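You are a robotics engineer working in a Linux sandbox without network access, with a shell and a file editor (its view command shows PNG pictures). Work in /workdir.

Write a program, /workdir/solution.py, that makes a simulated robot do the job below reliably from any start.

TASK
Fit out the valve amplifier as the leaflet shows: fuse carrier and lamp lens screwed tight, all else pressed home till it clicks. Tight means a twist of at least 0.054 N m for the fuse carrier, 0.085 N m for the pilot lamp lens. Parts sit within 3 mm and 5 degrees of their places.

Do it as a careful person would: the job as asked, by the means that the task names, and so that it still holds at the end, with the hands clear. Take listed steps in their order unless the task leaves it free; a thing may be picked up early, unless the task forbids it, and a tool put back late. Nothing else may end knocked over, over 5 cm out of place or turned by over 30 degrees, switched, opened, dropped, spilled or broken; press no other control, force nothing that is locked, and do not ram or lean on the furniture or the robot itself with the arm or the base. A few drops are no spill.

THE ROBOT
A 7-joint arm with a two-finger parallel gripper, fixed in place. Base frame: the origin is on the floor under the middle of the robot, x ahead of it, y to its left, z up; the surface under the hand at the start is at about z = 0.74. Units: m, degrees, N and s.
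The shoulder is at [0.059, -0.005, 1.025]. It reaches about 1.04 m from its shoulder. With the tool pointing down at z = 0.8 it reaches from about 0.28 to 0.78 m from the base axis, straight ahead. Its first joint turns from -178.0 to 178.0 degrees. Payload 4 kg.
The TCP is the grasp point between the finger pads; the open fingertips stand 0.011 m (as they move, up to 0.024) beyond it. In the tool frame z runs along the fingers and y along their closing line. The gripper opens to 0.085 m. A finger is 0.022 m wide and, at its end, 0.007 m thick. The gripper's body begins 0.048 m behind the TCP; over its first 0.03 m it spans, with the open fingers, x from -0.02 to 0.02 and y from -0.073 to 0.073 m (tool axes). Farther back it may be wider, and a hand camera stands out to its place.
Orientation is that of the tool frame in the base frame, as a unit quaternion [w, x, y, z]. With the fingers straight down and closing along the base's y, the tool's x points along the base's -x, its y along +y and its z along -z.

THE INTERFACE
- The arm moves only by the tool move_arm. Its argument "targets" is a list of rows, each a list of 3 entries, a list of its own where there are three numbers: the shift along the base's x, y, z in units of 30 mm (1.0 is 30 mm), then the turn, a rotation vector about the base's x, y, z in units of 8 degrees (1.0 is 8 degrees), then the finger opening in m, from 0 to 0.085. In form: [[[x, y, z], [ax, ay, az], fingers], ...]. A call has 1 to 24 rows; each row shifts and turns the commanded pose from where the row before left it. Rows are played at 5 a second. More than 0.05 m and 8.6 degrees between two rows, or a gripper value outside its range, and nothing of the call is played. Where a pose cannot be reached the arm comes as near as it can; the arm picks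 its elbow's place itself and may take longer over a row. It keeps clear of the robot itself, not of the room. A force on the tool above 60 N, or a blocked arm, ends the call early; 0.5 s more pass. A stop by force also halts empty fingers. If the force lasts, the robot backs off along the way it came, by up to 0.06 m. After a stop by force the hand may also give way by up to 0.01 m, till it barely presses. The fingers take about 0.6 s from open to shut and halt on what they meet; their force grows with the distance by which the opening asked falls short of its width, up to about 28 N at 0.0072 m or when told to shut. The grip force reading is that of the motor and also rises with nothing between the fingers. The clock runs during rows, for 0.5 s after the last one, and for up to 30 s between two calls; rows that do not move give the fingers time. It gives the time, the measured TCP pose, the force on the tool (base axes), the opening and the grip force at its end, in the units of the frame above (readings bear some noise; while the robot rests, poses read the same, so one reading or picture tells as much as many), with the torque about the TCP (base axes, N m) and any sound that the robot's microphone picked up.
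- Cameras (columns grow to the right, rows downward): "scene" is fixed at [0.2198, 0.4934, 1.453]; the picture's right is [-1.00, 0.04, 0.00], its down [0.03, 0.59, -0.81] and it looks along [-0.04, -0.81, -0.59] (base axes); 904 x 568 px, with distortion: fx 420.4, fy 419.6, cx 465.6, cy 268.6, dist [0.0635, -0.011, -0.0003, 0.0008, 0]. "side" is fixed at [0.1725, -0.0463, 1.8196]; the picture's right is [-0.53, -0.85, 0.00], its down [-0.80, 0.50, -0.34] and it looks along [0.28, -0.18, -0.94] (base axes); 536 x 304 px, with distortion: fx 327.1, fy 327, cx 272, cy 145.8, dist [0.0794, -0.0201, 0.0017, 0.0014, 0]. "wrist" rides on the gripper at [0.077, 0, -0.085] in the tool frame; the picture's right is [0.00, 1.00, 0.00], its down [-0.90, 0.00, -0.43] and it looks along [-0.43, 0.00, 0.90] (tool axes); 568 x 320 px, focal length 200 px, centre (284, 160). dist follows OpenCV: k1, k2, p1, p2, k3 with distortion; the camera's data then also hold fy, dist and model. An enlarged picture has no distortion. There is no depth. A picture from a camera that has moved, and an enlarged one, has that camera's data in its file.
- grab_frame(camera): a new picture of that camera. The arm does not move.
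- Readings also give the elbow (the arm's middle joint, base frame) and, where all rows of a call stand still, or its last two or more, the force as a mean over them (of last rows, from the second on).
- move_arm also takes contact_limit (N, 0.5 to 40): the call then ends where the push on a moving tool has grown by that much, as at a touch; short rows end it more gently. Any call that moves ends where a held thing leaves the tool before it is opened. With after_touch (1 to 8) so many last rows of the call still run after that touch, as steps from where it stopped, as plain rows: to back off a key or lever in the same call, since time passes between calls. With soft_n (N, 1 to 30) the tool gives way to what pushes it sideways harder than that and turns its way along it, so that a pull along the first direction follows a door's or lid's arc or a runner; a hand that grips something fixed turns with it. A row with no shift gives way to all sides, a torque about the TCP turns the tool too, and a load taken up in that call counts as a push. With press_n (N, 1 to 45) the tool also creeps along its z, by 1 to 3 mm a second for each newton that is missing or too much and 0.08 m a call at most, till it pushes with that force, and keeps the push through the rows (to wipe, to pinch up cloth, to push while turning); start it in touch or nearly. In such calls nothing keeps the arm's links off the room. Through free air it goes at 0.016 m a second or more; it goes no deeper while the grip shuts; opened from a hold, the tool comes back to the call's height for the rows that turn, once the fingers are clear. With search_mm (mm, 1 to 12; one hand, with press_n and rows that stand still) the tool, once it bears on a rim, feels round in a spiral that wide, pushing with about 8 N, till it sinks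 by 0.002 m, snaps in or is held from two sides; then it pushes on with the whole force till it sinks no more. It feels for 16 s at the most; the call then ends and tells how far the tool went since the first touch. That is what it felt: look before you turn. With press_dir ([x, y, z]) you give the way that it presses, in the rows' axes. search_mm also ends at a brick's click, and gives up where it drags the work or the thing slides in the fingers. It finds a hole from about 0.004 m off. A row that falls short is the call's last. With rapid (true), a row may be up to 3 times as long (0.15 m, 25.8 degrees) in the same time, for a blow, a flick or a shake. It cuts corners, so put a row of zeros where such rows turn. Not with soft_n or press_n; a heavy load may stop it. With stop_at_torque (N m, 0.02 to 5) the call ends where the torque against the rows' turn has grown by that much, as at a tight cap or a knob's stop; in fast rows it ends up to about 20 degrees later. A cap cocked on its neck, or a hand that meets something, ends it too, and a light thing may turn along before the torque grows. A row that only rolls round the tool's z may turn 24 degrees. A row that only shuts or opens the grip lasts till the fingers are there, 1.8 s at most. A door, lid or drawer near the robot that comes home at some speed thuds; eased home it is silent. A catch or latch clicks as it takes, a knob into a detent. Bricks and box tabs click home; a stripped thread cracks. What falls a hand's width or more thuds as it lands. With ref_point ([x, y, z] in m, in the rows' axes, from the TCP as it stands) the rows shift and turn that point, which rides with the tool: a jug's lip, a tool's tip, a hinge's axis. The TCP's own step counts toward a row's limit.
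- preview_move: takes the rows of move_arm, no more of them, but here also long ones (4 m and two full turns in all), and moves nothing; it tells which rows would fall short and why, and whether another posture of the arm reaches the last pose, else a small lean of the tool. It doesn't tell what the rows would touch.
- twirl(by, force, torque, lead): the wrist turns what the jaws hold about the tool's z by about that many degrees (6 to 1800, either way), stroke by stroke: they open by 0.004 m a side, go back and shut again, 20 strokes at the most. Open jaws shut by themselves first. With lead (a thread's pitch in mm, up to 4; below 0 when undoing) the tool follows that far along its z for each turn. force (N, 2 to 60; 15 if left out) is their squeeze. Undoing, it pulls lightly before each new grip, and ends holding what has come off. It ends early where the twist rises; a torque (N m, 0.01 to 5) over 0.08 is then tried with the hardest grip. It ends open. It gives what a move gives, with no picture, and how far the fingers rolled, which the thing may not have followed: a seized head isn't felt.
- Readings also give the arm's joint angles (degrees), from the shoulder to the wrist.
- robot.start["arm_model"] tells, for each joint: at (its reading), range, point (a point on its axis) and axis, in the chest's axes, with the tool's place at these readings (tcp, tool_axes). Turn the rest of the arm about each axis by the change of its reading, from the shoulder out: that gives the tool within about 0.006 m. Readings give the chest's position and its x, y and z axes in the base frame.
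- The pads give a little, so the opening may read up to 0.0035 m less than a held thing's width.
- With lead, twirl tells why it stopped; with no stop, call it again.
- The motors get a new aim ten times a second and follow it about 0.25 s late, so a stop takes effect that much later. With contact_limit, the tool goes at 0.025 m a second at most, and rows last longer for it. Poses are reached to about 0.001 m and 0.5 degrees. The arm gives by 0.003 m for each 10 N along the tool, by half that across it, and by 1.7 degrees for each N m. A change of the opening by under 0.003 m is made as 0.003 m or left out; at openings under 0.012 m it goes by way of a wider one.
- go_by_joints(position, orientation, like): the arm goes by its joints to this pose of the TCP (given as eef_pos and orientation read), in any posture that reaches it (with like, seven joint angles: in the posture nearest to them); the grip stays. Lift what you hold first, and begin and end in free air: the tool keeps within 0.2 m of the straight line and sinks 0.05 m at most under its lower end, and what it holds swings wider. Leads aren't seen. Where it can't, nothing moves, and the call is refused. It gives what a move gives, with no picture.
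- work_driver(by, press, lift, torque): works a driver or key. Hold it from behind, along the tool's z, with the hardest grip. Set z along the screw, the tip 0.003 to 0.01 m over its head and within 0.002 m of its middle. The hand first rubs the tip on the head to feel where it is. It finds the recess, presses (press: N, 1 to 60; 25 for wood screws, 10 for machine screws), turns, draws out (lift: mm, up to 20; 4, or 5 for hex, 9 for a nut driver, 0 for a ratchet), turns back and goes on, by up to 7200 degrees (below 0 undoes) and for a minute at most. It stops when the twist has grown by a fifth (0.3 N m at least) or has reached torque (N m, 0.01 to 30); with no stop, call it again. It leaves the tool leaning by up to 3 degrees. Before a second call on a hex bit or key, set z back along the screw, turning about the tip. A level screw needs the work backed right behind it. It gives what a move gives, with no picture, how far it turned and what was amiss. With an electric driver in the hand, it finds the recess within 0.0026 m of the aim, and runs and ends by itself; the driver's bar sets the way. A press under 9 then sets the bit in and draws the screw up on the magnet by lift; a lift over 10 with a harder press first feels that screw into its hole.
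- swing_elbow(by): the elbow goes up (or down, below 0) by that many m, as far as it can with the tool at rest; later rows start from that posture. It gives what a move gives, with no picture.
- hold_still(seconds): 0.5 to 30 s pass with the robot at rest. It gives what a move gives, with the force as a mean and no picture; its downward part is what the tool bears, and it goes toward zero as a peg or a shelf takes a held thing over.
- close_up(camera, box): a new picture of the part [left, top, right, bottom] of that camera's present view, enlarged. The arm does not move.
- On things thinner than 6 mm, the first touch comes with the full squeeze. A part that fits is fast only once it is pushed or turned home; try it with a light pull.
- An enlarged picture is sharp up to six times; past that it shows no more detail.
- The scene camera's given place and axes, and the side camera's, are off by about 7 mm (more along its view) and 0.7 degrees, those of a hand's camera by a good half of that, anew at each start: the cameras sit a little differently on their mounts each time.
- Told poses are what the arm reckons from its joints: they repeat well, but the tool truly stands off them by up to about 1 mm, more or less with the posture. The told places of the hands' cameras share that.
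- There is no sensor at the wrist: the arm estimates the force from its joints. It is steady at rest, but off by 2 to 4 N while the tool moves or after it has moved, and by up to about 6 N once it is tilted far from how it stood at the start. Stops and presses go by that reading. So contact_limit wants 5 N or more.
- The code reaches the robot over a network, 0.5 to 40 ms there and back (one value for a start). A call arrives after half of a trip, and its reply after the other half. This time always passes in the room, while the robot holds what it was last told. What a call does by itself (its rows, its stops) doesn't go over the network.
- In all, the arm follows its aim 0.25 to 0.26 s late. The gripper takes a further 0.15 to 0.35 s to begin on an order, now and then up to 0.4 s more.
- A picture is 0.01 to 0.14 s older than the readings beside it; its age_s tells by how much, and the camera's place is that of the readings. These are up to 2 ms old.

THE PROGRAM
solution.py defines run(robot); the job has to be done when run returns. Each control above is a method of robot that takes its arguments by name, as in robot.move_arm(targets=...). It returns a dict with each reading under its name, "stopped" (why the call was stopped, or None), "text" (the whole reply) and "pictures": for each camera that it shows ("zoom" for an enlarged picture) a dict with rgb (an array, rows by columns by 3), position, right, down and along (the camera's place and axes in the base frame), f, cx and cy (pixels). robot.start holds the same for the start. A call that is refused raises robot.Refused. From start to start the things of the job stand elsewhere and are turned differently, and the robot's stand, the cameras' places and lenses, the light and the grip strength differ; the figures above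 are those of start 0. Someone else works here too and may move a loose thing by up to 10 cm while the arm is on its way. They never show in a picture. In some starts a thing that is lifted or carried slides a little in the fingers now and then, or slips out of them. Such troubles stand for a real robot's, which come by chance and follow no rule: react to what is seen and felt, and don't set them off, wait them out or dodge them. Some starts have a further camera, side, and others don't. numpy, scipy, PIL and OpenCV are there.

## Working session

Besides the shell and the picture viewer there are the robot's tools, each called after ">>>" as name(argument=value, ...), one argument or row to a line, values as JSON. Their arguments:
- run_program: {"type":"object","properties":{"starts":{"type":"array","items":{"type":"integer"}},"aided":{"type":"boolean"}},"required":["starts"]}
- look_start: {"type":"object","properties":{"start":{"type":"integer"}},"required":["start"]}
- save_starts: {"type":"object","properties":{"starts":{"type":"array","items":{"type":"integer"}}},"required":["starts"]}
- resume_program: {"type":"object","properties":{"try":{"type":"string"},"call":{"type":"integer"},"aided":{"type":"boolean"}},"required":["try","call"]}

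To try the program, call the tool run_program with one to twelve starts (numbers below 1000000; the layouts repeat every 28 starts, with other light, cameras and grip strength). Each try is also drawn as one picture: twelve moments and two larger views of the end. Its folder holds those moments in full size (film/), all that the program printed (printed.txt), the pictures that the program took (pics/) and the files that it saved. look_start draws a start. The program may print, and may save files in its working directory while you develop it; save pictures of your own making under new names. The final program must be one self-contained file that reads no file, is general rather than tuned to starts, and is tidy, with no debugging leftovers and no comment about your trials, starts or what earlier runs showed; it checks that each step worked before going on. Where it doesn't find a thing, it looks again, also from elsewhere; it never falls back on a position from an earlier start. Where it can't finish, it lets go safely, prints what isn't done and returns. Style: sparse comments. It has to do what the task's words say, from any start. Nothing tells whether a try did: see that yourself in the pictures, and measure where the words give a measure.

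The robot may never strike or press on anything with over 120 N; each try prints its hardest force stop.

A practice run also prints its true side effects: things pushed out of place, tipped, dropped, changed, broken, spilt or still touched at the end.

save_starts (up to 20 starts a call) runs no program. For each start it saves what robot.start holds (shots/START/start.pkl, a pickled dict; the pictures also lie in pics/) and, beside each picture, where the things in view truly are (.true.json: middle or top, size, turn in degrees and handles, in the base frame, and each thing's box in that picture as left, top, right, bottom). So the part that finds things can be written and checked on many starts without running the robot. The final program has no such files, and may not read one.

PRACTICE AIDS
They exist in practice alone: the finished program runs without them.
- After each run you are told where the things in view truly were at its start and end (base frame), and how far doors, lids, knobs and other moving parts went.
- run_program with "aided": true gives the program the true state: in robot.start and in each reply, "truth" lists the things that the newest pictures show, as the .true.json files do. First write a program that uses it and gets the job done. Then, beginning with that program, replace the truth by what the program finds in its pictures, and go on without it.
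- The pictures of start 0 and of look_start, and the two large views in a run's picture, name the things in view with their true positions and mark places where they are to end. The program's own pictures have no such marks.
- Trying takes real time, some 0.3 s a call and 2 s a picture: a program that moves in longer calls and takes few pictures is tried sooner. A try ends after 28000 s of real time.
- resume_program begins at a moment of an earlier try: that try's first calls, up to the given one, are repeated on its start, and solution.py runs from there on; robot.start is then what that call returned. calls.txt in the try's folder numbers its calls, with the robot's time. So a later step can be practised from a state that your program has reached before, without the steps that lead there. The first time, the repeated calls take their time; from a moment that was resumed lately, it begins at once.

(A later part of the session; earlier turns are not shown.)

```bash
cd /workdir; cat src/d_eyes.py src/f_colour.py src/g_fit.py
```

```text
# ---------------------------------------------------------------- cameras


class View:
    """A picture with its camera's place and axes in the bench frame."""

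    def __init__(self, picture, arm, mount=None):
        self.picture, self.rgb = picture, picture["rgb"]
        self.focal = np.array([picture["f"], picture.get("fy", picture["f"])])
        self.centre = np.array([picture["cx"], picture["cy"]]) - 0.5
        self.dist = picture.get("dist")
        self.on_hand = mount is not None
        self.place(arm.origin, arm.axes, np.zeros(6) if mount is None else mount)

    def place(self, origin, bench_axes, mount):
        u, _, v = np.linalg.svd(np.array([self.picture[k] for k in ("right", "down", "along")]).T)
        told = u @ v
        self.at = (self.picture["position"] + told @ mount[:3] - origin) @ bench_axes
        self.axes = bench_axes.T @ told @ Rotation.from_rotvec(mount[3:]).as_matrix()
        return self

    def project(self, points):
        local = (points - self.at) @ self.axes
        xy = local[..., :2] / np.maximum(local[..., 2:], 1e-3)
        if self.dist is not None:
            k1, k2, p1, p2, k3 = self.dist
            x, y = xy[..., 0], xy[..., 1]
            rr = np.minimum(x * x + y * y, 3.0)
            gain = 1 + rr * (k1 + rr * (k2 + rr * k3))
            xy = np.stack([x * gain + 2 * p1 * x * y + p2 * (rr + 2 * x * x),
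                           y * gain + p1 * (rr + 2 * y * y) + 2 * p2 * x * y], -1)
        return xy * self.focal + self.centre

    def rays(self, pixels):
        xy = (np.asarray(pixels, float) - self.centre) / self.focal
        if self.dist is not None:
            xy = cv2.undistortPoints(xy.reshape(-1, 1, 2), np.eye(3), np.asarray(self.dist)).reshape(xy.shape)
        return np.concatenate([xy, np.ones(xy.shape[:-1] + (1,))], -1) @ self.axes.T

    def on_level(self, pixels, z):
        rays = self.rays(pixels)
        return self.at + rays * (z - self.at[2]) / np.minimum(rays[..., 2:], -1e-3)

    def inside(self, pixels, border=0):
        h, w = self.rgb.shape[:2]
        u, v = pixels[..., 0], pixels[..., 1]
        return (u >= border) & (u <= w - 1 - border) & (v >= border) & (v <= h - 1 - border)

    def flatten(self, image, middle, half, step):
        """The picture as a map of the level plane through middle; rows run along y."""
        xs, ys = (np.arange(-round(h / step), round(h / step) + 1) * step for h in half)
        grid = np.stack([*np.meshgrid(xs, ys), np.zeros((len(ys), len(xs)))], -1) + middle
        uv = self.project(grid).astype(np.float32)
        return cv2.remap(image, uv[..., 0], uv[..., 1], cv2.INTER_LINEAR), self.inside(uv)


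class Eyes:
    """Takes pictures, and knows how the hand camera truly sits."""

    def __init__(self, mover):
        self.mover, self.arm = mover, mover.arm
        arm = self.arm
        self.mount = np.zeros(6)
        self.wide = arm.robot.start["pictures"]["wrist"]
        self.size = np.array(self.wide["rgb"].shape[1::-1])
        self.told = View(self.wide, arm, self.mount)
        self.told = (self.told.at - arm.p) @ arm.r, arm.r.T @ self.told.axes

    @property
    def in_tool(self):
        at, axes = self.told
        return at + axes @ self.mount[:3], axes @ Rotation.from_rotvec(self.mount[3:]).as_matrix()

    def pose_for(self, point, distance, azimuth, lean, above=0.0, aside=0.0):
        """A tool pose that shows the point so many degrees above and beside the picture's middle."""
        at, axes = self.in_tool
        r = hand_axes(azimuth, lean)
        sight = unit(np.stack([np.tan(np.radians(aside)), -np.tan(np.radians(above)), np.ones_like(above)], -1))
        offset = at + np.asarray(distance)[..., None] * sight @ axes.T
        return point - (r @ offset[..., None])[..., 0], r

    def go_and_see(self, point, toward, distance, span, part=None):
        """A picture of the point from as near to the direction toward as the arm can come."""
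        arm, mover = self.arm, self.mover
        wide = span > 0.8 * distance
        grid = np.meshgrid([1, 1.25, 1.6], np.arange(-30, 211, 15), np.arange(-30, 71, 10),
                           [16] if wide else [8, 22], [0] if wide else [-25, 0, 25])
        far, azimuth, lean, above, aside = (g.ravel().astype(float) for g in grid)
        p, r = self.pose_for(point, far * distance, azimuth, lean, above, aside)
        q, room = arm.kin.inverse(p, r)
        sight = unit(p + r @ self.in_tool[0] - point)
        cost = (angle_between(sight, toward) + 25 * (far - 1) + 0.1 * np.abs(aside)
                + 0.06 * np.abs(q - arm.q).max(-1) + 0.04 * np.abs(q[:, 4:] * [1, 0, 1]).max(-1))
        order = np.argsort(cost + 1e3 * (room <= 0))[:min(400, (room > 0).sum())]
        if part is not None:
            path = point + sight[order, None] * np.arange(part.kind.radius + 0.004, 0.12, 0.006)[:, None]
            cost[order] += 40 * (mover.world.distance(path, reach=0.01, without=part).min(1) < 0.005)
            order = order[np.argsort(cost[order])]
        for i in order[mover.gaps(p[order], r[order], q[order]) > BERTH + 5 * MM][:8]:
            if mover.travel(p[i], r[i], rest=2):
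                return self.wrist(point, span)
        raise Trouble("no place to look from")

    def wrist(self, point=None, span=None):
        """A picture from the hand; with a point, enlarged so that it shows a ball of that span there."""
        arm = self.arm
        if point is None:
            picture = arm.robot.grab_frame(camera="wrist")["pictures"]["wrist"]
        else:
            at, axes = self.in_tool
            local = ((point - arm.p) @ arm.r - at) @ axes
            focal = self.wide["f"]
            stretch = np.linalg.norm(local) / local[2]
            zoom = np.clip(self.size[1] * local[2] / (focal * span * stretch), 1.01, 6)
            half = self.size / 2 / zoom
            middle = np.clip(local[:2] / local[2] * focal + self.size / 2, half, self.size - half)
            box = np.r_[middle - half, middle + half]
            picture = arm.robot.close_up(camera="wrist", box=box.tolist())["pictures"]["zoom"]
        view = View(picture, arm, self.mount)
        view.hand = arm.p, arm.r, arm.width
        return view

    def fixed(self, camera):
        return View(self.arm.robot.grab_frame(camera=camera)["pictures"][camera], self.arm)


# ---------------------------------------------------------------- telling parts from what is behind them

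MAT, WOOD, RED = 1, 2, 3
SURFACES = {"table": MAT, "board": WOOD, "rack": WOOD, "handle block": WOOD, "bulb block": WOOD, "chassis": RED}
PLAIN_LIGHT = {MAT: (4.15, 4.40, 4.165), WOOD: (5.09, 4.92, 4.56)}  # log of red, green and blue


def step_up(x, middle, width):
    return np.clip((x - middle) / width + 0.5, 0, 1)


def backdrop(view, world):
    """Which fixed surface each pixel would show, how far off it is, and whether it is level."""
    h, w = view.rgb.shape[:2]
    rays = view.rays(np.stack(np.meshgrid(np.arange(0.5, w, 2), np.arange(0.5, h, 2)), -1)).astype(np.float32)
    depth = np.full(rays.shape[:2], 3, np.float32)
    surface, level = np.zeros((2, *depth.shape), np.uint8)
    for name, (middle, half, axes) in world.boxes.items():
        eye, slope = (view.at - middle) @ axes, 1 / (rays @ axes.astype(np.float32) + 1e-9)
        a, b = slope * (-half - eye).astype(np.float32), slope * (half - eye).astype(np.float32)
        entries, exits = cv2.split(np.minimum(a, b)), cv2.split(np.maximum(a, b))
        near, far = functools.reduce(np.maximum, entries), functools.reduce(np.minimum, exits)
        hit = (near < far) & (near > 0) & (near < depth)
        depth[hit], surface[hit], level[hit] = near[hit], SURFACES.get(name, 0), (near == entries[2])[hit]
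    return [cv2.resize(image, (w, h), interpolation=cv2.INTER_NEAREST) for image in (surface, depth, level)]


def hand_mask(view):
    p, r, width = view.hand
    balls = hand_balls(round(float(np.clip(width, 0, FULL_OPEN)), 3))
    points = p + balls[:, :3] @ r.T
    depth = (points - view.at) @ view.axes[:, 2]
    mask = np.zeros(view.rgb.shape[:2], np.uint8)
    for pixel, radius, z in zip(view.project(points), balls[:, 3], depth):
        if z > 0.035 and radius < 0.012:
            cv2.circle(mask, np.round(pixel).astype(int), int((radius + 0.002) * 1.15 * view.focal[0] / z), 1, -1)
    return mask > 0


def log_colour(view):
    return np.log(cv2.GaussianBlur(view.rgb.astype(np.float32), (0, 0), 0.9) + 3)


def colour_cast(views, world):
    offsets = []
    for view in views:
        surface, colour = backdrop(view, world)[0], log_colour(view)
        offsets += [np.median(colour[surface == kind], 0) - plain for kind, plain in PLAIN_LIGHT.items()
                    if (surface == kind).mean() > 0.08]
    return np.median(offsets, 0).astype(np.float32)


def local_mean(image, weight, radius):
    small = [cv2.resize(x, None, fx=0.125, fy=0.125, interpolation=cv2.INTER_AREA) for x in (image * weight, weight)]
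    total, count = (cv2.GaussianBlur(x, (0, 0), radius / 8) for x in small)
    return cv2.resize(total / (count + 1e-3), image.shape[::-1])


def sort_pixels(view, world, cast):
    """Maps of how much each pixel looks like a loose thing and like each finish."""
    r, g, b = cv2.split(log_colour(view) - cast)
    warm, blue = r - g, b - g
    surface, view.depth, level = backdrop(view, world)
    scale = view.focal[0] / np.median(view.depth[surface > 0] if surface.any() else view.depth)
    slack = np.ones((2 * int(0.003 * scale) + 1,) * 2, np.uint8)
    looks = {MAT: step_up(-warm, 0.13, 0.09) * step_up(-blue, 0.10, 0.10) * step_up(g, 2.9, 0.6),
             WOOD: step_up(-blue - 0.1 * np.maximum(4.6 - g, 0), 0.26, 0.1) * step_up(warm, 0.08, 0.08)
             * step_up(-warm, -0.38, 0.1) * step_up(blue, -0.97, 0.2) * step_up(g, 3.2, 0.5),
             RED: step_up(warm, 0.28, 0.15) * step_up(blue + np.maximum(3.9 - g, 0), -0.45, 0.15)}
    too_dark = np.zeros_like(g)
    for kind in (MAT, WOOD):
        top = cv2.erode(((surface == kind) & level).astype(np.uint8), slack).astype(np.float32)
        too_dark += top * step_up(local_mean(g, top * looks[kind], 0.015 * scale) - g, 0.62, 0.3)
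    sheen = top * step_up(g, 4.8, 0.2)
    for channel, tolerance in ((blue, 0.07), (g, 0.10)):
        sheen = sheen * step_up(-np.abs(channel - local_mean(channel, top, 0.015 * scale)), -tolerance, 0.04)
    bare = np.max([looks[kind] * cv2.dilate((surface == kind).astype(np.uint8), slack) for kind in looks], 0)
    loose = 1 - np.maximum(bare * (1 - too_dark), cv2.erode(sheen, np.ones((3, 3))))
    grey = step_up(-np.hypot(warm - 0.02, blue + 0.08), -0.32, 0.15)
    dark = np.max([step_up(-g, -4.5, 0.5) * grey, step_up(-np.maximum(r, b), -3.5, 0.4), too_dark * bare], 0)
    pale = step_up(g, 4.45, 0.6) * grey
    orange = np.maximum(step_up(warm, 0.3, 0.12) * step_up(-blue, 0.4, 0.2), step_up(-blue, 0.9, 0.3)) * (1 - dark)
    _, patches, stats, _ = cv2.connectedComponentsWithStats((orange * loose > 0.3).astype(np.uint8))
    orange[(stats[:, cv2.CC_STAT_AREA] > (0.05 * scale) ** 2)[patches]] = 0
    view.hidden = hand_mask(view)
    view.soft = cv2.GaussianBlur(np.sqrt(view.rgb.astype(np.float32) + 2), (0, 0), 0.9)
    known = (cv2.erode((surface > 0).astype(np.uint8), slack) > 0) & ~view.hidden
    view.room = (view.depth + np.float32(0.003)) * known
    view.maps = np.dstack([loose, dark * loose, pale * loose, orange * loose]).astype(np.float32)
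    return view
# ---------------------------------------------------------------- fitting a part's shape to pictures


@functools.lru_cache(maxsize=None)
def samples(kind, count=260):
    """Points spread over a part and over a halo round it, with normals, in the part's frame."""
    edges = np.r_[0, np.cumsum(kind.sides)]
    fine = np.linspace(0, edges[-1], 2000, endpoint=False)
    area = np.cumsum(np.interp(fine, edges, kind.radii))
    s = np.interp((np.arange(count) + 0.5) / count * area[-1], area, fine)
    side = np.searchsorted(edges, s) - 1
    finishes = np.array(kind.finishes)[side]
    radius = np.interp(s, edges, kind.radii) * np.where(finishes == "glass", 0.5, 1)
    around = heading(np.arange(count) * 137.508)
    points = radius[:, None] * around + np.interp(s, edges, kind.heights)[:, None] * UP
    normals = kind.normals[side, :1] * around + kind.normals[side, 1:] * UP

    corners = np.c_[kind.radii, kind.heights]
    slopes = np.radians(np.r_[np.linspace(-85, -15, 30), np.zeros(60), np.linspace(15, 85, 30)])
    outward = np.c_[np.cos(slopes), np.sin(slopes)]
    base = corners[(outward @ corners.T).argmax(1)]
    base[30:90, 1] = np.linspace(0, kind.length, 60)
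    base[30:90, 0] = np.max([kind.radius_at(base[30:90, 1] + d * MM) for d in (-2, 0, 2)], 0)
    base += 2.5 * MM * outward
    halo = base[:, :1] * around[:120] + base[:, 1:] * UP
    halo_normals = outward[:, :1] * around[:120] + outward[:, 1:] * UP
    return (np.c_[np.vstack([points, halo]), np.ones(count + 120)].T.astype(np.float32),
            np.vstack([normals, halo_normals]).T.astype(np.float32),
            np.array([FINISHES[name] for name in finishes], np.float32), finishes == kind.mark)


def region_score(kind, middle, axis, views):
    """How well the colours in the views agree with the part at each of these poses, from -1 to 1."""
    points, normals, finish, marked = samples(kind)
    n = len(finish)
    frame, foot = frame_along(axis), middle - axis * kind.length / 2
    rising = frame[:, 2].astype(np.float32) @ normals[:, :n]
    total, weight, mark, mark_weight = np.zeros((4, len(middle)))
    for view in views:
        some = np.flatnonzero(view.inside(view.project(middle), -5))
        if not len(some):
            continue
        lens = np.array([[view.focal[0], 0, view.centre[0]], [0, view.focal[1], view.centre[1]], [0, 0, 1]])
        pose = np.concatenate([frame[some], (foot[some] - view.at)[..., None]], -1)
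        u, v, z = np.moveaxis((lens @ view.axes.T @ pose).astype(np.float32) @ points, 1, 0)
        u, v = u / z, v / z
        seen = cv2.remap(view.room, u, v, cv2.INTER_NEAREST) > z
        maps = cv2.remap(view.maps, u, v, cv2.INTER_LINEAR)
        sight = unit(view.at - middle[some]).astype(np.float32)
        facing = (sight[:, None] @ frame[some].astype(np.float32))[:, 0] @ normals
        area = np.maximum(facing[:, :n], 0)
        mirrors_ground = 2 * area * rising[some] < sight[:, 2:] - 0.25
        area *= 1 - finish[:, 5] * mirrors_ground
        rim = np.maximum(1 - np.abs(facing[:, n:]) / 0.35, 0) * seen[:, n:]
        area *= seen[:, :n] / (area.sum(1, keepdims=True) + 1e-6)
        value = area * (finish[:, 0] + np.einsum("hnc,nc->hn", maps[:, :n], finish[:, 1:5]))
        share = area.sum(1)
        total[some] += value.sum(1) - 0.8 * share * (rim * maps[:, n:, 0]).sum(1) / (rim.sum(1) + 0.5)
        weight[some] += np.sqrt(share)
        mark[some] += value @ marked
        mark_weight[some] += area @ marked
    return 0.7 * total / np.maximum(weight + 0.3, 2.0) + 0.3 * mark / (mark_weight + 0.4 * marked.mean())


def holes_for(kind):
    """Where the foot of such a part is when it stands in something, and how much higher it may be."""
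    return ([(part.foot, 0) for part in HOLDERS if part.kind is kind]
            + [(seat.home.foot, seat.rim - seat.home.foot[2]) for seat in SEATS if seat.home.kind is kind])


def rest_gaps(kind, middle, axis, world, spacing=0.007):
    """How far the part at each pose hovers over the bench, on its lower and its higher side, and sinks in."""
    heights = np.r_[kind.heights[1:-1], np.arange(spacing, kind.length - MM, spacing)]
    radii = np.r_[kind.radii[1:-1], kind.radius_at(heights[len(kind.radii) - 2:])]
    down = unit(axis * axis[:, 2:] - UP + 1e-4 * EX)
    rings = np.stack([down, -down, np.cross(axis, down), np.cross(down, axis)], 1)
    spokes = (heights - kind.length / 2)[:, None, None] * axis[:, None, None] + radii[:, None, None] * rings[:, None]
    gaps = world.distance(middle[:, None, None] + spokes, reach=0.012, loose=False).reshape(len(middle), -1)
    ahead = (spokes * unit(axis * [1, 1, 0] + 1e-4 * EX)[:, None, None]).sum(-1).reshape(gaps.shape)
    sides = np.array([np.where(sign * ahead > -0.1 * kind.length, gaps, 0.012).min(1) for sign in (-1, 1)])
    foot = middle - axis * kind.length / 2
    for hole, play in holes_for(kind):
        held = (np.linalg.norm(foot[:, :2] - hole[:2], axis=1) < 0.005) & (axis[:, 2] > 0.95)
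        rise = foot[held, 2] - hole[2]
        sides[:, held] = rise - rise.clip(0, play)
    return np.maximum(sides.min(0), 0), np.maximum(sides.max(0), 0), np.maximum(-sides.min(0), 0)


def climb(score, middle, axis, shift, tilt, rounds, tries=24):
    """Improves several poses at once by trying others near them."""
    chance = np.random.default_rng(0)
    rows = np.arange(len(middle))
    for k in range(rounds):
        scale = 0.2 ** (k / (rounds - 1)) * chance.choice([0, 0.5, 1, 1], (len(middle), tries, 2))
        scale[:, 0] = 0
        middles = middle[:, None] + shift * scale[..., :1] * chance.normal(size=(len(middle), tries, 3))
        axes = unit(axis[:, None] + np.radians(tilt) * scale[..., 1:] * chance.normal(size=middles.shape))
        scores = score(middles.reshape(-1, 3), axes.reshape(-1, 3)).reshape(-1, tries)
        best = scores.argmax(1)
        middle, axis, scores = middles[rows, best], axes[rows, best], scores[rows, best]
    return middle, axis, scores


def resting_score(kind, views, world):
    def score(middle, axis):
        hover, teeter, sink = (np.clip(gap / MM - 0.5, 0, None) for gap in rest_gaps(kind, middle, axis, world))
        misfit = 0.02 * np.minimum(hover, 8) + 0.012 * np.minimum(teeter, 5) + 0.04 * sink
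        return region_score(kind, middle, axis, views) - misfit
    return score


def visible_edges(part, view, spacing):
    """Points and tangents of the part's contour and rims as the view sees them."""
    kind, frame = part.kind, part.frame
    eye = (view.at - part.foot) @ frame
    points, tangents = [], []
    for i, (radial, axial) in enumerate(kind.normals):
        if radial > 0.3 and kind.finishes[i] != "pins":
            count = max(1, round(kind.sides[i] / spacing))
            t = (np.arange(count) + 0.5) / count
            r, h = (x[i] + t * (x[i + 1] - x[i]) for x in (kind.radii, kind.heights))
            cosine = (r - axial * (eye[2] - h) / radial) / max(np.hypot(*eye[:2]), 1e-6)
            r, h, cosine = (x[np.abs(cosine) < 1] for x in (r, h, cosine))
            for sign in (-1, 1):
                out = heading(bearing(eye) + sign * np.degrees(np.arccos(cosine)))
                points.append(r[:, None] * out + h[:, None] * UP)
                tangents.append(radial * UP - axial * out)
    rims = [(h * MM, r * MM, None) for h, r in kind.rings]
    rims += [(kind.heights[i], kind.radii[i], i) for i in range(1, len(kind.sides)) if kind.grips]
    for h, r, i in rims:
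        count = round(2 * np.pi * r / spacing)
        out = heading(np.arange(count) * 360 / count)
        ring = r * out + h * UP
        sight = unit(eye - ring)
        if i is None:
            shown = np.arange(count) % 2 == 0
        else:
            before, after = ((sight * (radial * out + axial * UP)).sum(1) for radial, axial in kind.normals[i - 1:i + 1])
            sharp = kind.normals[i - 1] @ kind.normals[i] < 0.75 or kind.finishes[i - 1] != kind.finishes[i]
            shown = (np.maximum(before, after) > 0) & (sharp | (np.minimum(before, after) < 0))
            shown &= not kind.finishes[i - 1] == kind.finishes[i] == "pins"
        points.append(ring[shown])
        tangents.append(np.cross(UP, out)[shown])
    points, tangents = (np.vstack([np.zeros((0, 3)), *x]) for x in (points, tangents))
    path = points[:, None] + unit(eye - points)[:, None] * np.arange(0.002, kind.length, 0.002)[:, None]
    side = np.clip(np.searchsorted(kind.heights, path[..., 2]) - 1, 0, len(kind.sides) - 1)
    solid = np.array([{"glass": 0.5, "pins": 0.4}.get(name, 1.0) for name in kind.finishes])[side]
    within = np.hypot(path[..., 0], path[..., 1]) < solid * kind.radius_at(path[..., 2]) - 0.4 * MM
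    free = ~(within & (path[..., 2] > 0) & (path[..., 2] < kind.length - MM)).any(1)
    return part.foot + points[free] @ frame.T, tangents[free] @ frame.T


def edge_profiles(part, view, moves, offsets, others):
    """For each edge point, the edge strength across it, and how far each move shifts it that way."""
    points, tangents = map(np.vstack, zip(*[visible_edges(piece, view, 0.0016) for piece in part.pieces()]))
    pixels = view.project(points)
    depth = (points - view.at) @ view.axes[:, 2]
    shown = view.inside(pixels, 4)
    column, row = np.round(pixels[shown]).astype(int).T
    shown[shown] = (view.depth[row, column] > depth[shown] - 0.004) & ~view.hidden[row, column]
    path = points[:, None] + unit(view.at - points)[:, None] * np.arange(0.004, 0.1, 0.005)[:, None]
    shown &= distance_to(others, path).min(1) > -MM
    if shown.sum() < 5:
        return np.zeros((0, len(offsets))), np.zeros((0, len(moves)))
    points, tangents, pixels = points[shown], tangents[shown], pixels[shown]
    scale = (view.focal[0] / depth[shown])[:, None]
    along = unit(view.project(points + 1e-4 * tangents) - pixels)
    across = along[:, ::-1] * [1, -1]
    strip = 0
    for step in np.linspace(-0.6, 0.6, 5) * MM:
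        grid = (pixels + step * scale * along)[:, None] + offsets[:, None] * (scale * across)[:, None]
        strip = strip + cv2.remap(view.soft, *cv2.split(grid.astype(np.float32)), cv2.INTER_CUBIC,
                                  borderMode=cv2.BORDER_REPLICATE) / 5
    slope = np.gradient(strip, axis=1) / ((offsets[1] - offsets[0]) * scale[..., None])
    strength = np.linalg.norm(slope, axis=-1) + np.linalg.norm(slope - slope.mean(-1, keepdims=True), axis=-1)
    strength /= ndimage.maximum_filter1d(strength, 15, axis=1) + 0.25
    shifts = [view.project(points + 1e-3 * (shift + np.cross(spin, points - part.middle))) - pixels
              for shift, spin in moves]
    return strength, np.stack([(d * across).sum(1) for d in shifts], 1) / scale * 1e3


def snap_to_edges(part, views, shifts=np.eye(3), spins=None, reach=2.0, others=()):
    """The part moved, along these shifts and about these axes, till its edges lie on those seen."""
    chance = np.random.default_rng(0)
    offsets = np.arange(-60, 61) * 0.1 * MM
    lever = max(part.kind.length * 0.4, part.kind.radius)
    others = [other for other in others if other is not part and np.linalg.norm(other.middle - part.middle) < 0.16]
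    for spread in (reach / 2, 0.25):
        axes = part.frame.T[:3 if part.kind is HANDLE else 2] if spins is None else spins
        moves = [(shift * MM, np.zeros(3)) for shift in shifts] + [(np.zeros(3), a * MM / lever) for a in axes]
        strength, effect = map(np.vstack, zip(*[edge_profiles(part, v, moves, offsets, others) for v in views]))
        if len(strength) < 12:
            return replace(part, score=0.0)
        best, rows = np.zeros(len(moves)), np.arange(len(strength))
        for size in np.geomspace(spread, 0.04, 12):
            smooth = ndimage.gaussian_filter1d(strength, max(size * 3, 0.5), axis=1)
            trials = best + size * chance.normal(size=(400, len(moves)))
            place = np.clip((trials @ effect.T - offsets[0]) / (offsets[1] - offsets[0]) + 0.5, 0, len(offsets) - 1)
            scores = smooth[rows, place.astype(int)].mean(1)
            best = trials[np.argsort(-scores)[:12]].mean(0)
        part = part.moved(*np.tensordot(best, np.array(moves), 1))
    return replace(part, score=scores.max() - strength.mean())


def hole_contrast(shield, views):
    """How plainly the views show the small hole of the closed end at the shield's top rather than at its foot."""
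    total = 0
    ring = heading(np.arange(0, 360, 10)) @ shield.frame.T
    for view in views:
        for sign, end in ((1, shield.at(shield.kind.length)), (-1, shield.foot)):
            facing = sign * unit(view.at - end) @ shield.axis
            points = end + np.array([3.7, 4.4, 6.6, 7.5])[:, None, None] * MM * ring
            u, v = cv2.split(view.project(points).astype(np.float32))
            if facing > 0.25 and (cv2.remap(view.room, u, v, cv2.INTER_NEAREST) > (end - view.at) @ view.axes[:, 2]).all():
                light = np.log(cv2.remap(view.soft, u, v, cv2.INTER_LINEAR).mean(-1))
                step = np.abs(light[2] - light[1]) - np.abs(light[3] - light[2]) - np.abs(light[1] - light[0])
                total += sign * facing * np.clip(np.median(step) - 0.03, -0.1, 0.1) * 10
    return total
```

```bash
cd /workdir; cat src/h_survey.py src/i_grasp.py
```

```text
# ---------------------------------------------------------------- finding the parts

CELL = 0.003
LEAST_SCORE = 0.18
FIELD_LOW, FIELD_CELLS = np.array([-0.64, -0.41, TABLE + 0.002]), (440, 235, 50)
DIRECTIONS = np.vstack([slant(np.arange(count) * 360 / count, np.full(count, tilt)) for tilt, count in
                        ((0, 1), (22, 8), (45, 12), (68, 18), (90, 30), (112, 18), (135, 10), (180, 1))])


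def carve(views, world):
    """Cells that look loose from all sides, and their mean maps."""
    nx, ny, nz = FIELD_CELLS
    votes, counts = np.zeros((2, nz, ny, nx), np.uint16)
    for view in views:
        h, w = view.room.shape
        fall = view.rays(np.stack(np.meshgrid(np.arange(w), np.arange(h)), -1))[..., 2]
        lowest = np.where((view.room > 0) & (fall < 0), (view.at[2] + fall * view.room - FIELD_LOW[2]) / CELL, 255)
        image = np.dstack([view.maps[..., 0] * 255, lowest.clip(0, 255)]).astype(np.uint8)
        lens = np.array([[view.focal[0], 0, view.centre[0]], [0, view.focal[1], view.centre[1]], [0, 0, 1]])
        for k in range(nz):
            plane = lens @ view.axes.T @ np.c_[CELL * EX, CELL * EY, FIELD_LOW + k * CELL * UP - view.at]
            loose, floor = cv2.split(cv2.warpPerspective(image, plane, (nx, ny), borderValue=(0, 255),
                                                         flags=cv2.INTER_NEAREST | cv2.WARP_INVERSE_MAP))
            seen = (floor <= k) & (plane[2, 0] * np.arange(nx) + plane[2, 1] * np.arange(ny)[:, None] > -plane[2, 2])
            votes[k] += loose * seen
            counts[k] += seen
    cells = np.argwhere((counts >= 2) & (votes > 165 * counts))[:, ::-1]
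    points = FIELD_LOW + CELL * cells
    cells = cells[(world.distance(points, reach=0.005, loose=False) > MM) & (distance_to(world.fitted, points) > 0.003)]
    points = FIELD_LOW + CELL * cells
    maps, count = np.zeros((len(cells), 4)), np.full((len(cells), 1), 0.3)
    for view in views:
        pixels, depth = view.project(points), (points - view.at) @ view.axes[:, 2]
        seen = np.flatnonzero(view.inside(pixels) & (depth > 0))
        column, row = np.round(pixels[seen]).astype(int).T
        shown = view.room[row, column] > depth[seen]
        maps[seen[shown]] += view.maps[row, column][shown]
        count[seen[shown]] += 1
    return cells, maps / count


def spread_out(middle, axis, scores, apart, count):
    """The best poses that differ in place or direction."""
    order, chosen = np.argsort(-scores), []
    while len(order) and len(chosen) < count:
        i = order[0]
        chosen.append(i)
        order = order[(np.linalg.norm(middle[order] - middle[i], axis=1) > apart) | (axis[order] @ axis[i] < 0.85)]
    return middle[chosen], axis[chosen]


def rough_poses(kind, cells, maps, world):
    """Poses whose axis runs through cells of the right colours: any way round, and standing."""
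    volume = np.zeros(FIELD_CELLS, np.int32)
    volume[tuple(cells.T)] = np.arange(1, len(cells) + 1)
    heights = np.linspace(max(kind.peg * 0.6, 0.003), kind.length - 0.003, 7)
    finish = np.array([FINISHES[kind.finishes[i - 1]] for i in np.searchsorted(kind.heights, heights)])
    value = np.vstack([np.zeros(4), maps]) @ finish[:, 1:5].T + finish[:, 0]
    anchor = 6 if kind is SHIELD else 5
    seeds = cells[(value[1:, anchor] > 0.1) & (cells.sum(1) % 2 == 0)]
    seeds = seeds[::len(seeds) // 12000 + 1]
    if not len(seeds):
        return
    scores = 0
    for k, height in enumerate(heights):
        at = seeds[:, None] + np.round(DIRECTIONS * (height - heights[anchor]) / CELL).astype(int)
        scores = scores + value[volume.ravel()[np.ravel_multi_index(at.T, FIELD_CELLS, mode="clip").T], k]
    for best in (np.argpartition(-scores, 3, 1)[:, :3], np.zeros((len(seeds), 1), int)):
        axis = DIRECTIONS[best].reshape(-1, 3)
        middle = np.repeat(FIELD_LOW + CELL * seeds, best.shape[1], 0) + axis * (kind.length / 2 - heights[anchor])
        merit = np.take_along_axis(scores, best, 1).ravel()
        order = np.argsort(-merit)
        order = order[np.unique(np.c_[middle // 0.005, axis // 0.5][order], axis=0, return_index=True)[1]]
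        order = order[np.argsort(-merit[order])[:5000]]
        middle, axis, merit = middle[order], axis[order], merit[order]
        hover, _, sink = rest_gaps(kind, middle, axis, world, spacing=kind.length / 2)
        if best.shape[1] == 1:
            merit[hover + sink > 0.003] -= 100
        middle, axis = spread_out(middle, axis, merit - 0.4 * (hover + 2 * sink) / MM, 0.006, 220 * best.shape[1])
        yield np.vstack([middle, middle]), np.vstack([axis, -axis])


def candidates(kind, cells, maps, views, world, count):
    """Likely poses of a kind of part."""
    score = resting_score(kind, views, world)
    pools = [spread_out(middle, axis, score(middle, axis), 0.012, 8 + 5 * count)
             for middle, axis in rough_poses(kind, cells, maps, world)]
    if pools:
        pools = [spread_out(*climb(score, *map(np.vstack, zip(*pools)), 0.003, 12, 5, tries=14), 0.012, 6 + 4 * count)]
    pools += [(hole[None] + UP * (kind.length + play) / 2, UP[None]) for hole, play in holes_for(kind)]
    if not pools:
        return []
    return [Part.about(kind, *pose) for pose in zip(*climb(score, *map(np.vstack, zip(*pools)), 0.002, 8, 8))]


def handle_score(handle, views):
    """Upright legs mirror what they stand on, so legs count only as far as they lie."""
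    bar, left, _, right, _ = (region_score(piece.kind, piece.middle[None], piece.axis[None], views)[0]
                              for piece in handle.pieces())
    legs = 0.25 * (1 - abs(handle.axis[2]))
    return (1 - 2 * legs) * bar + legs * (left + right)


def handle_candidates(cells, maps, views, world):
    """Handles in their holes, and handles with their bar on a steel rod that lies somewhere."""
    handles = [part for part in HOLDERS + [seat.home for seat in SEATS] if part.kind is HANDLE]
    handles = [replace(handle, score=handle_score(handle, views)) for handle in handles]
    for bar in candidates(BAR, cells, maps, views, world, 2):
        around = []
        for up in heading(np.arange(0, 360, 10)) @ bar.frame.T if bar.score > LEAST_SCORE else ():
            handle = Part(HANDLE, bar.middle - BAR_HEIGHT * up, np.c_[np.cross(bar.axis, up), bar.axis, up])
            if up[2] < 0.8 and abs(world.distance(handle.skin(0.02), reach=0.01, loose=False).min()) < 0.004:
                around.append(replace(handle, score=handle_score(handle, views)))
        handles += sorted(around, key=lambda handle: -handle.score)[:1]
    return handles


def overlap(a, b):
    """How deep two parts lie in each other."""
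    balls = []
    for part in (a, b):
        rows = []
        for piece in part.pieces():
            length = piece.kind.length
            h = np.linspace(0.12, 0.88, 9) * length
            rows.append(np.c_[piece.at(h), np.minimum(piece.kind.radius_at(h), np.minimum(h, length - h))])
        balls.append(np.vstack(rows))
    a, b = balls[0][:, None], balls[1]
    return (a[..., 3] + b[:, 3] - np.linalg.norm(a[..., :3] - b[:, :3], axis=-1)).max()


def best_set(options, wanted):
    """The choice of parts, clear of each other, that explains the most."""
    options = [part for part in options if part.score > LEAST_SCORE and part.kind in wanted]
    if not options:
        return []
    kinds = set(wanted)
    rules = [[part.kind is kind for part in options] for kind in kinds]
    for a, b in itertools.combinations(options, 2):
        if np.linalg.norm(a.middle - b.middle) < 0.1 and overlap(a, b) > 0.005:
            rules.append([part in (a, b) for part in options])
    limits = [wanted.count(kind) for kind in kinds] + [1] * (len(rules) - len(kinds))
    sizes = [sum(piece.kind.length * piece.kind.radius for piece in part.pieces()) ** 0.5 / MM for part in options]
    gains = [(part.score - 0.8 * LEAST_SCORE) * size for part, size in zip(options, sizes)]
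    choice = milp(-np.array(gains), integrality=1, bounds=(0, 1), constraints=(np.array(rules, float), 0, limits))
    return [part for part, taken in zip(options, choice.x) if taken > 0.5]


def cloth_heaps(cells):
    """Cylinders that fill the rags lying on the table."""
    ground = np.zeros(FIELD_CELLS[:2], bool)
    ground[tuple(cells[cells[:, 2] == 1, :2].T)] = True
    inward = ndimage.distance_transform_edt(ndimage.binary_closing(np.pad(ground, 3, "edge"), iterations=3))[3:-3, 3:-3]
    spots = np.argwhere(inward[::8, ::8] >= 5) * 8
    return [(FIELD_LOW + CELL * np.r_[spot, 0], UP, min(0.01 + 1.2 * CELL * inward[tuple(spot)], 0.07), 0.016)
            for spot in spots]


def find_parts(views, world, wanted):
    """The wanted parts that the views show, and the heaps of cloth."""
    cells, maps = carve(views, world)
    cloth = maps[:, 0] - maps[:, 1:].sum(1) > 0.6
    free = np.flatnonzero(~cloth)
    options = handle_candidates(cells[free], maps[free], views, world) if HANDLE in wanted else []
    found = best_set([part for part in options if part.axis[2] > 0.9], wanted)
    for kinds in ((RECTIFIER, POWER, SHIELD), (SMALL, LENS), (FUSE, BULB, CREAM_KNOB, BLACK_KNOB)):
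        sure = [part for part in found if part.score > 0.35 and (part.kind.radius > 0.012 or part.axis[2] > 0.9)]
        left = free[distance_to(sure, FIELD_LOW + CELL * cells[free]) > 0.003]
        options += [part for kind in kinds if kind in wanted
                    for part in candidates(kind, cells[left], maps[left], views, world, wanted.count(kind))]
        options = [part for part in options if all(overlap(part, other) < 0.005 for other in world.fitted
                                                   if (part.kind, other.kind) not in ((LENS, BULB), (SHIELD, SMALL)))]
        found = best_set(options, wanted)
    return found, cloth_heaps(cells[cloth]), options


# ---------------------------------------------------------------- choosing a grasp

PAD_HALF, PAD_LENGTH = 0.011, 0.035
LEAST_GAP, SIDE_GAP = 1.2 * MM, 3 * MM


@dataclass(eq=False)
class Grasp:
    """A pose of the tool in a part's frame."""
    p: np.ndarray
    r: np.ndarray
    width: float
    cost: float = 0.0

    @property
    def tilt(self):
        return angle_between(self.r[:, 2], -UP)


def gap_to(part, p, r, opening):
    balls = hand_balls(round(opening, 4))
    return (distance_to([part], p[..., None, :] + balls[:, :3] @ r.T) - balls[:, 3]).min(-1)


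def pinches(kind, low, high, tilts, backs):
    """Grasps of a turned part, between two heights, with the fingers coming from its x side."""
    heights = np.arange(low, high, 0.5) * MM
    width = round(2 * kind.radius_at(heights).max(), 4)
    tip = tip_reach(width)
    for tilt, side, back, depth in itertools.product(tilts, (1, -1), backs, (0, 3.5, 8)):
        along = -slant(0, tilt)
        r = np.c_[np.cross(side * EY, along), side * EY, along]
        p = (high - back) * MM * UP + (depth * MM - tip) * along
        x, _, z = ((heights[:, None] * UP - p) @ r).T
        bite = np.min([PAD_HALF - np.abs(x), tip - z, z - tip + PAD_LENGTH], 0) / MM
        contact = 0.5 * (bite > 0).sum()
        if contact >= 7 and bite.max() >= 3 and back <= high - low + 8 and (tilt or not depth):
            yield Grasp(p, r, width, max(22 - contact, 0) / 12 + max(6 - bite.max(), 0) / 3)


@functools.lru_cache(maxsize=None)
def grasps_of(kind):
    """All sound grasps of a kind of part, the best first."""
    part = Part(kind, np.zeros(3), np.eye(3))
    if kind is HANDLE:
        bar = part.pieces()[0]
        rolls = [Part(BAR, bar.foot, np.c_[up, np.cross(EY, up), EY]) for up in slant(0, np.arange(-90, 91, 15))]
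        grasps = [Grasp(roll.foot + roll.frame @ g.p, roll.frame @ g.r, g.width, g.cost)
                  for roll in rolls for g in pinches(BAR, 0, 70, (90, 70, 50), (35,))]
    else:
        grasps = [grasp for low, high in kind.grips for grasp in
                  pinches(kind, low, high, (0, 15, 30, 45, 60, 75, 90, 110, 130, 145), (2, 5, 8, 11, 15, 21, 29))]
    grasps = [grasp for grasp in grasps if gap_to(part, grasp.p, grasp.r, grasp.width + 1.5 * MM) > 0]
    for grasp in grasps:
        grasp.cost += grasp.tilt / 30
    return sorted(grasps, key=lambda grasp: grasp.cost)


def tool_poses(grasps, part):
    """For each grasp, the tool's poses all round the part."""
    if part.kind is HANDLE:
        frames = part.frame @ turn(UP, np.array([0, 180]))
    else:
        x = unit(np.cross(np.cross(part.axis, UP if abs(part.axis[2]) < 0.98 else EX), part.axis))
        frames = np.c_[x, np.cross(part.axis, x), part.axis] @ turn(UP, np.arange(0, 360, 15))
    p, r = np.array([grasp.p for grasp in grasps]), np.array([grasp.r for grasp in grasps])
    return part.foot + np.einsum("sij,gj->gsi", frames, p), frames @ r[:, None]


def way_up(part):
    """The first move of a part that is taken up: out of its hole, if it stands in one."""
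    holes = [hole for hole, _ in holes_for(part.kind)] if part.axis[2] > 0.9 else []
    if any(np.linalg.norm(part.foot[:2] - hole[:2]) < 0.006 for hole in holes):
        tops = [seat.clear for seat in SEATS
                if seat.home.kind is part.kind and np.linalg.norm(part.foot[:2] - seat.home.foot[:2]) < 0.006]
        return part.axis * (max(tops, default=part.foot[2] + part.kind.peg) + 0.006 - part.foot[2])
    return 0.008 * UP


def way_down(seat):
    return (seat.clear + 0.010 - seat.home.foot[2]) * UP


@dataclass
class Pick:
    grasp: Grasp
    p: np.ndarray
    r: np.ndarray
    start: np.ndarray
    opening: float
    settled: Part  # the part as it lies once the fingers have shut
    cost: float


class Planner:
    """Weighs grasps by the room that the hand and the arm have where a part lies and where it is to go."""

    def __init__(self, arm, world):
        self.arm, self.world = arm, world

    def strain(self, grasps, part, lift, without=None, spare=2 * SIDE_GAP):
        """The tool's poses round the part and their cost, infinite where the hand cannot be."""
        p, r = tool_poses(grasps, part)
        shape = p.shape[:2]
        p, r = p.reshape(-1, 3), r.reshape(-1, 3, 3)
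        widths = np.repeat([grasp.width for grasp in grasps], shape[1])
        cost = np.full(len(p), np.inf)
        for width in set(widths):
            some = np.flatnonzero((widths == width) & (r[:, 2, 2] < 0.1))
            if not len(some):
                continue
            q, room = self.arm.kin.inverse(p[some], r[some])
            room = np.minimum(room, self.arm.kin.room(p[some] + lift, r[some]))
            balls = np.unique(np.vstack([hand_balls(round(min(width + extra, FULL_OPEN), 4))
                                         for extra in np.linspace(0, spare, 2 + int(spare / 0.02))]), axis=0)
            balls[:, 3] += 0.03 * np.maximum(-balls[:, 2], 0)
            gap = np.where(room > 0, 0.01, -1)
            for group in (balls[:, 3] > 0.016, balls[:, 3] < 0.002, (balls[:, 3] >= 0.002) & (balls[:, 3] <= 0.016)):
                free = gap > LEAST_GAP
                gap[free] = np.minimum(gap[free], self.world.clearance(
                    p[some[free]], r[some[free]], balls[group], reach=balls[group, 3].max() + 0.01, without=without))
            awkward = np.maximum(8 - room, 0) / 8 + np.maximum(20 - np.abs(q[:, 5]), 0) / 10 + np.abs(q[:, 6]) / 900
            cost[some] = np.where(gap > LEAST_GAP, awkward + np.maximum(5 - gap / MM, 0) / 3, np.inf)
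        return p.reshape(*shape, 3), r.reshape(*shape, 3, 3), cost.reshape(shape)

    def way_out(self, p, r, opening, part):
        """The point, clear of the part, from which the open hand slides straight to this pose."""
        rising = unit(UP - r[:, 1] * r[2, 1])
        for way in (-r[:, 2], unit(rising - r[:, 2]), rising):
            line = p + np.arange(0, 0.1, 0.005)[:, None] * way
            gaps, rs = gap_to(part, line, r, opening), np.broadcast_to(r, (len(line), 3, 3))
            end = 4 + np.argmax(np.r_[gaps[4:-1] > 0.012, True])
            clear = self.world.clearance(line, rs, hand_balls(round(opening, 4)), without=part)
            if gaps.min() > 0 and clear[:end + 1].min() > LEAST_GAP and self.arm.kin.room(line, rs)[:end + 1].min() > -4:
                return line[end]
        return None

    def pick(self, part, weigh, settled=None, spare=2 * SIDE_GAP):
        """The best pick of the part; weigh gives what the grasps cost afterwards."""
        settled = settled or part
        grasps, options = grasps_of(part.kind), []
        for i in range(0, len(grasps), 30):
            chunk = grasps[i:i + 30]
            if len(options) >= 20 and chunk[0].cost > options[4][0]:
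                break
            after = weigh(chunk)
            chunk, after = [grasp for grasp, a in zip(chunk, after) if a < np.inf], after[after < np.inf]
            if chunk:
                p, r, cost = self.strain(chunk, settled, way_up(settled), part, spare)
                options += [(cost[g, s] + after[g] + chunk[g].cost, chunk[g], p[g, s], r[g, s])
                            for g, s in np.argwhere(cost < np.inf)]
                options.sort(key=lambda option: option[0])
        for cost, grasp, p, r in options[:40]:
            for extra in (0.010, 0.005, 0):
                opening = min(grasp.width + spare + extra, FULL_OPEN)
                start = self.way_out(p, r, opening, part)
                if start is not None and (not extra or self.world.clearance(
                        p, r, hand_balls(round(opening, 4)), without=part) > extra / 3):
                    return Pick(grasp, p, r, start, opening, settled, cost)
        return None

    def pick_for(self, part, seat):
        """A pick that also serves to put the part on its seat."""
        def weigh(grasps):
            cost = self.strain(grasps, seat.home, way_down(seat), part)[2].min(1)
            return np.where([grasp.tilt < 91 for grasp in grasps], cost, np.inf)
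        return self.pick(part, weigh)

    def pick_to_move(self, part):
        """Any pick, if need be one that turns or shifts a lying part as the fingers shut."""
        def weigh(grasps):
            return np.array([abs(grasp.tilt - 75) / 60 - grasp.tilt / 30 + 3 for grasp in grasps])

        aside = unit(np.cross(part.axis, UP) + 1e-9)
        nudges = [(0, 0, 0.006), (3, 0, 0.006), (-3, 0, 0.006), (0, 20, 0.022), (0, -20, 0.022), (7, 0, 0.014),
                  (-7, 0, 0.014), (0, 42, 0.045), (0, -42, 0.045)]
        for shift, spin, spare in nudges:
            settled = part.moved(shift * MM * aside, np.radians(spin) * UP)
            found = self.pick(part, weigh, settled, spare)
            if found:
                return found
        return None

    def places(self, grasp, target, lift):
        """Poses of the tool that hold the part at the target, the best first."""
        p, r, cost = (x[0] for x in self.strain([grasp], target, lift))
        cost = cost + np.abs(self.arm.kin.inverse(p, r)[0] - self.arm.q).max(-1) / 300
        return [(cost[i], p[i], r[i]) for i in np.argsort(cost) if cost[i] < np.inf]

    def lay_downs(self, grasp, seat):
        """Ways to put a held part down in the open, best the ones from which it goes straight to its seat."""
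        kind = seat.home.kind
        spots = np.array([[x, y, TABLE] for x in np.arange(-0.30, 0.41, 0.05) for y in (-0.22, -0.26, -0.30)])
        crowding = np.maximum(0.1 - np.minimum(distance_to(self.world.loose, spots), BLOCKS["board"][2] * MM - spots[:, 1] + 0.02), 0) / 0.01
        merit = crowding + np.abs(np.linalg.norm((spots - self.arm.kin.shoulder)[:, :2], axis=1) - 0.5) / 0.08
        spots = spread_out(spots, np.tile(UP, (len(spots), 1)), -merit, 0.12, 3)[0]
        onward = [g for g in grasps_of(kind) if g.tilt < 91]
        onward = [g for g, cost in zip(onward, self.strain(onward, seat.home, way_down(seat))[2].min(1)) if cost < 2]
        rests = [(0, np.eye(3))] if not kind.peg else []
        rests += [(max(90 - tilt, 0) / 8, turn(UP, yaw) @ turn(EY, tilt)) for tilt in (90, 70, 50) for yaw in range(0, 360, 30)]
        options = []
        for spot, (extra, frame) in itertools.product(spots, rests):
            if extra and len(options) > 3:
                continue
            target = Part(kind, spot - frame[:, 2] * kind.length / 2, frame)
            target = target.moved((TABLE - target.skin()[:, 2].min()) * UP)
            for cost, p, r in self.places(grasp, target.moved(MM * UP), 0.02 * UP)[:1]:
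                fitting = [g for g in onward if (g.tilt > 25) == (frame[2, 2] < 0.99)][:30]
                then = np.min(self.strain(fitting, target, 0.01 * UP)[2].min(1) + [g.cost for g in fitting]) if fitting else 20
                options.append((cost + extra + min(then, 20), target, p, r))
        return sorted(options, key=lambda option: option[0])
```

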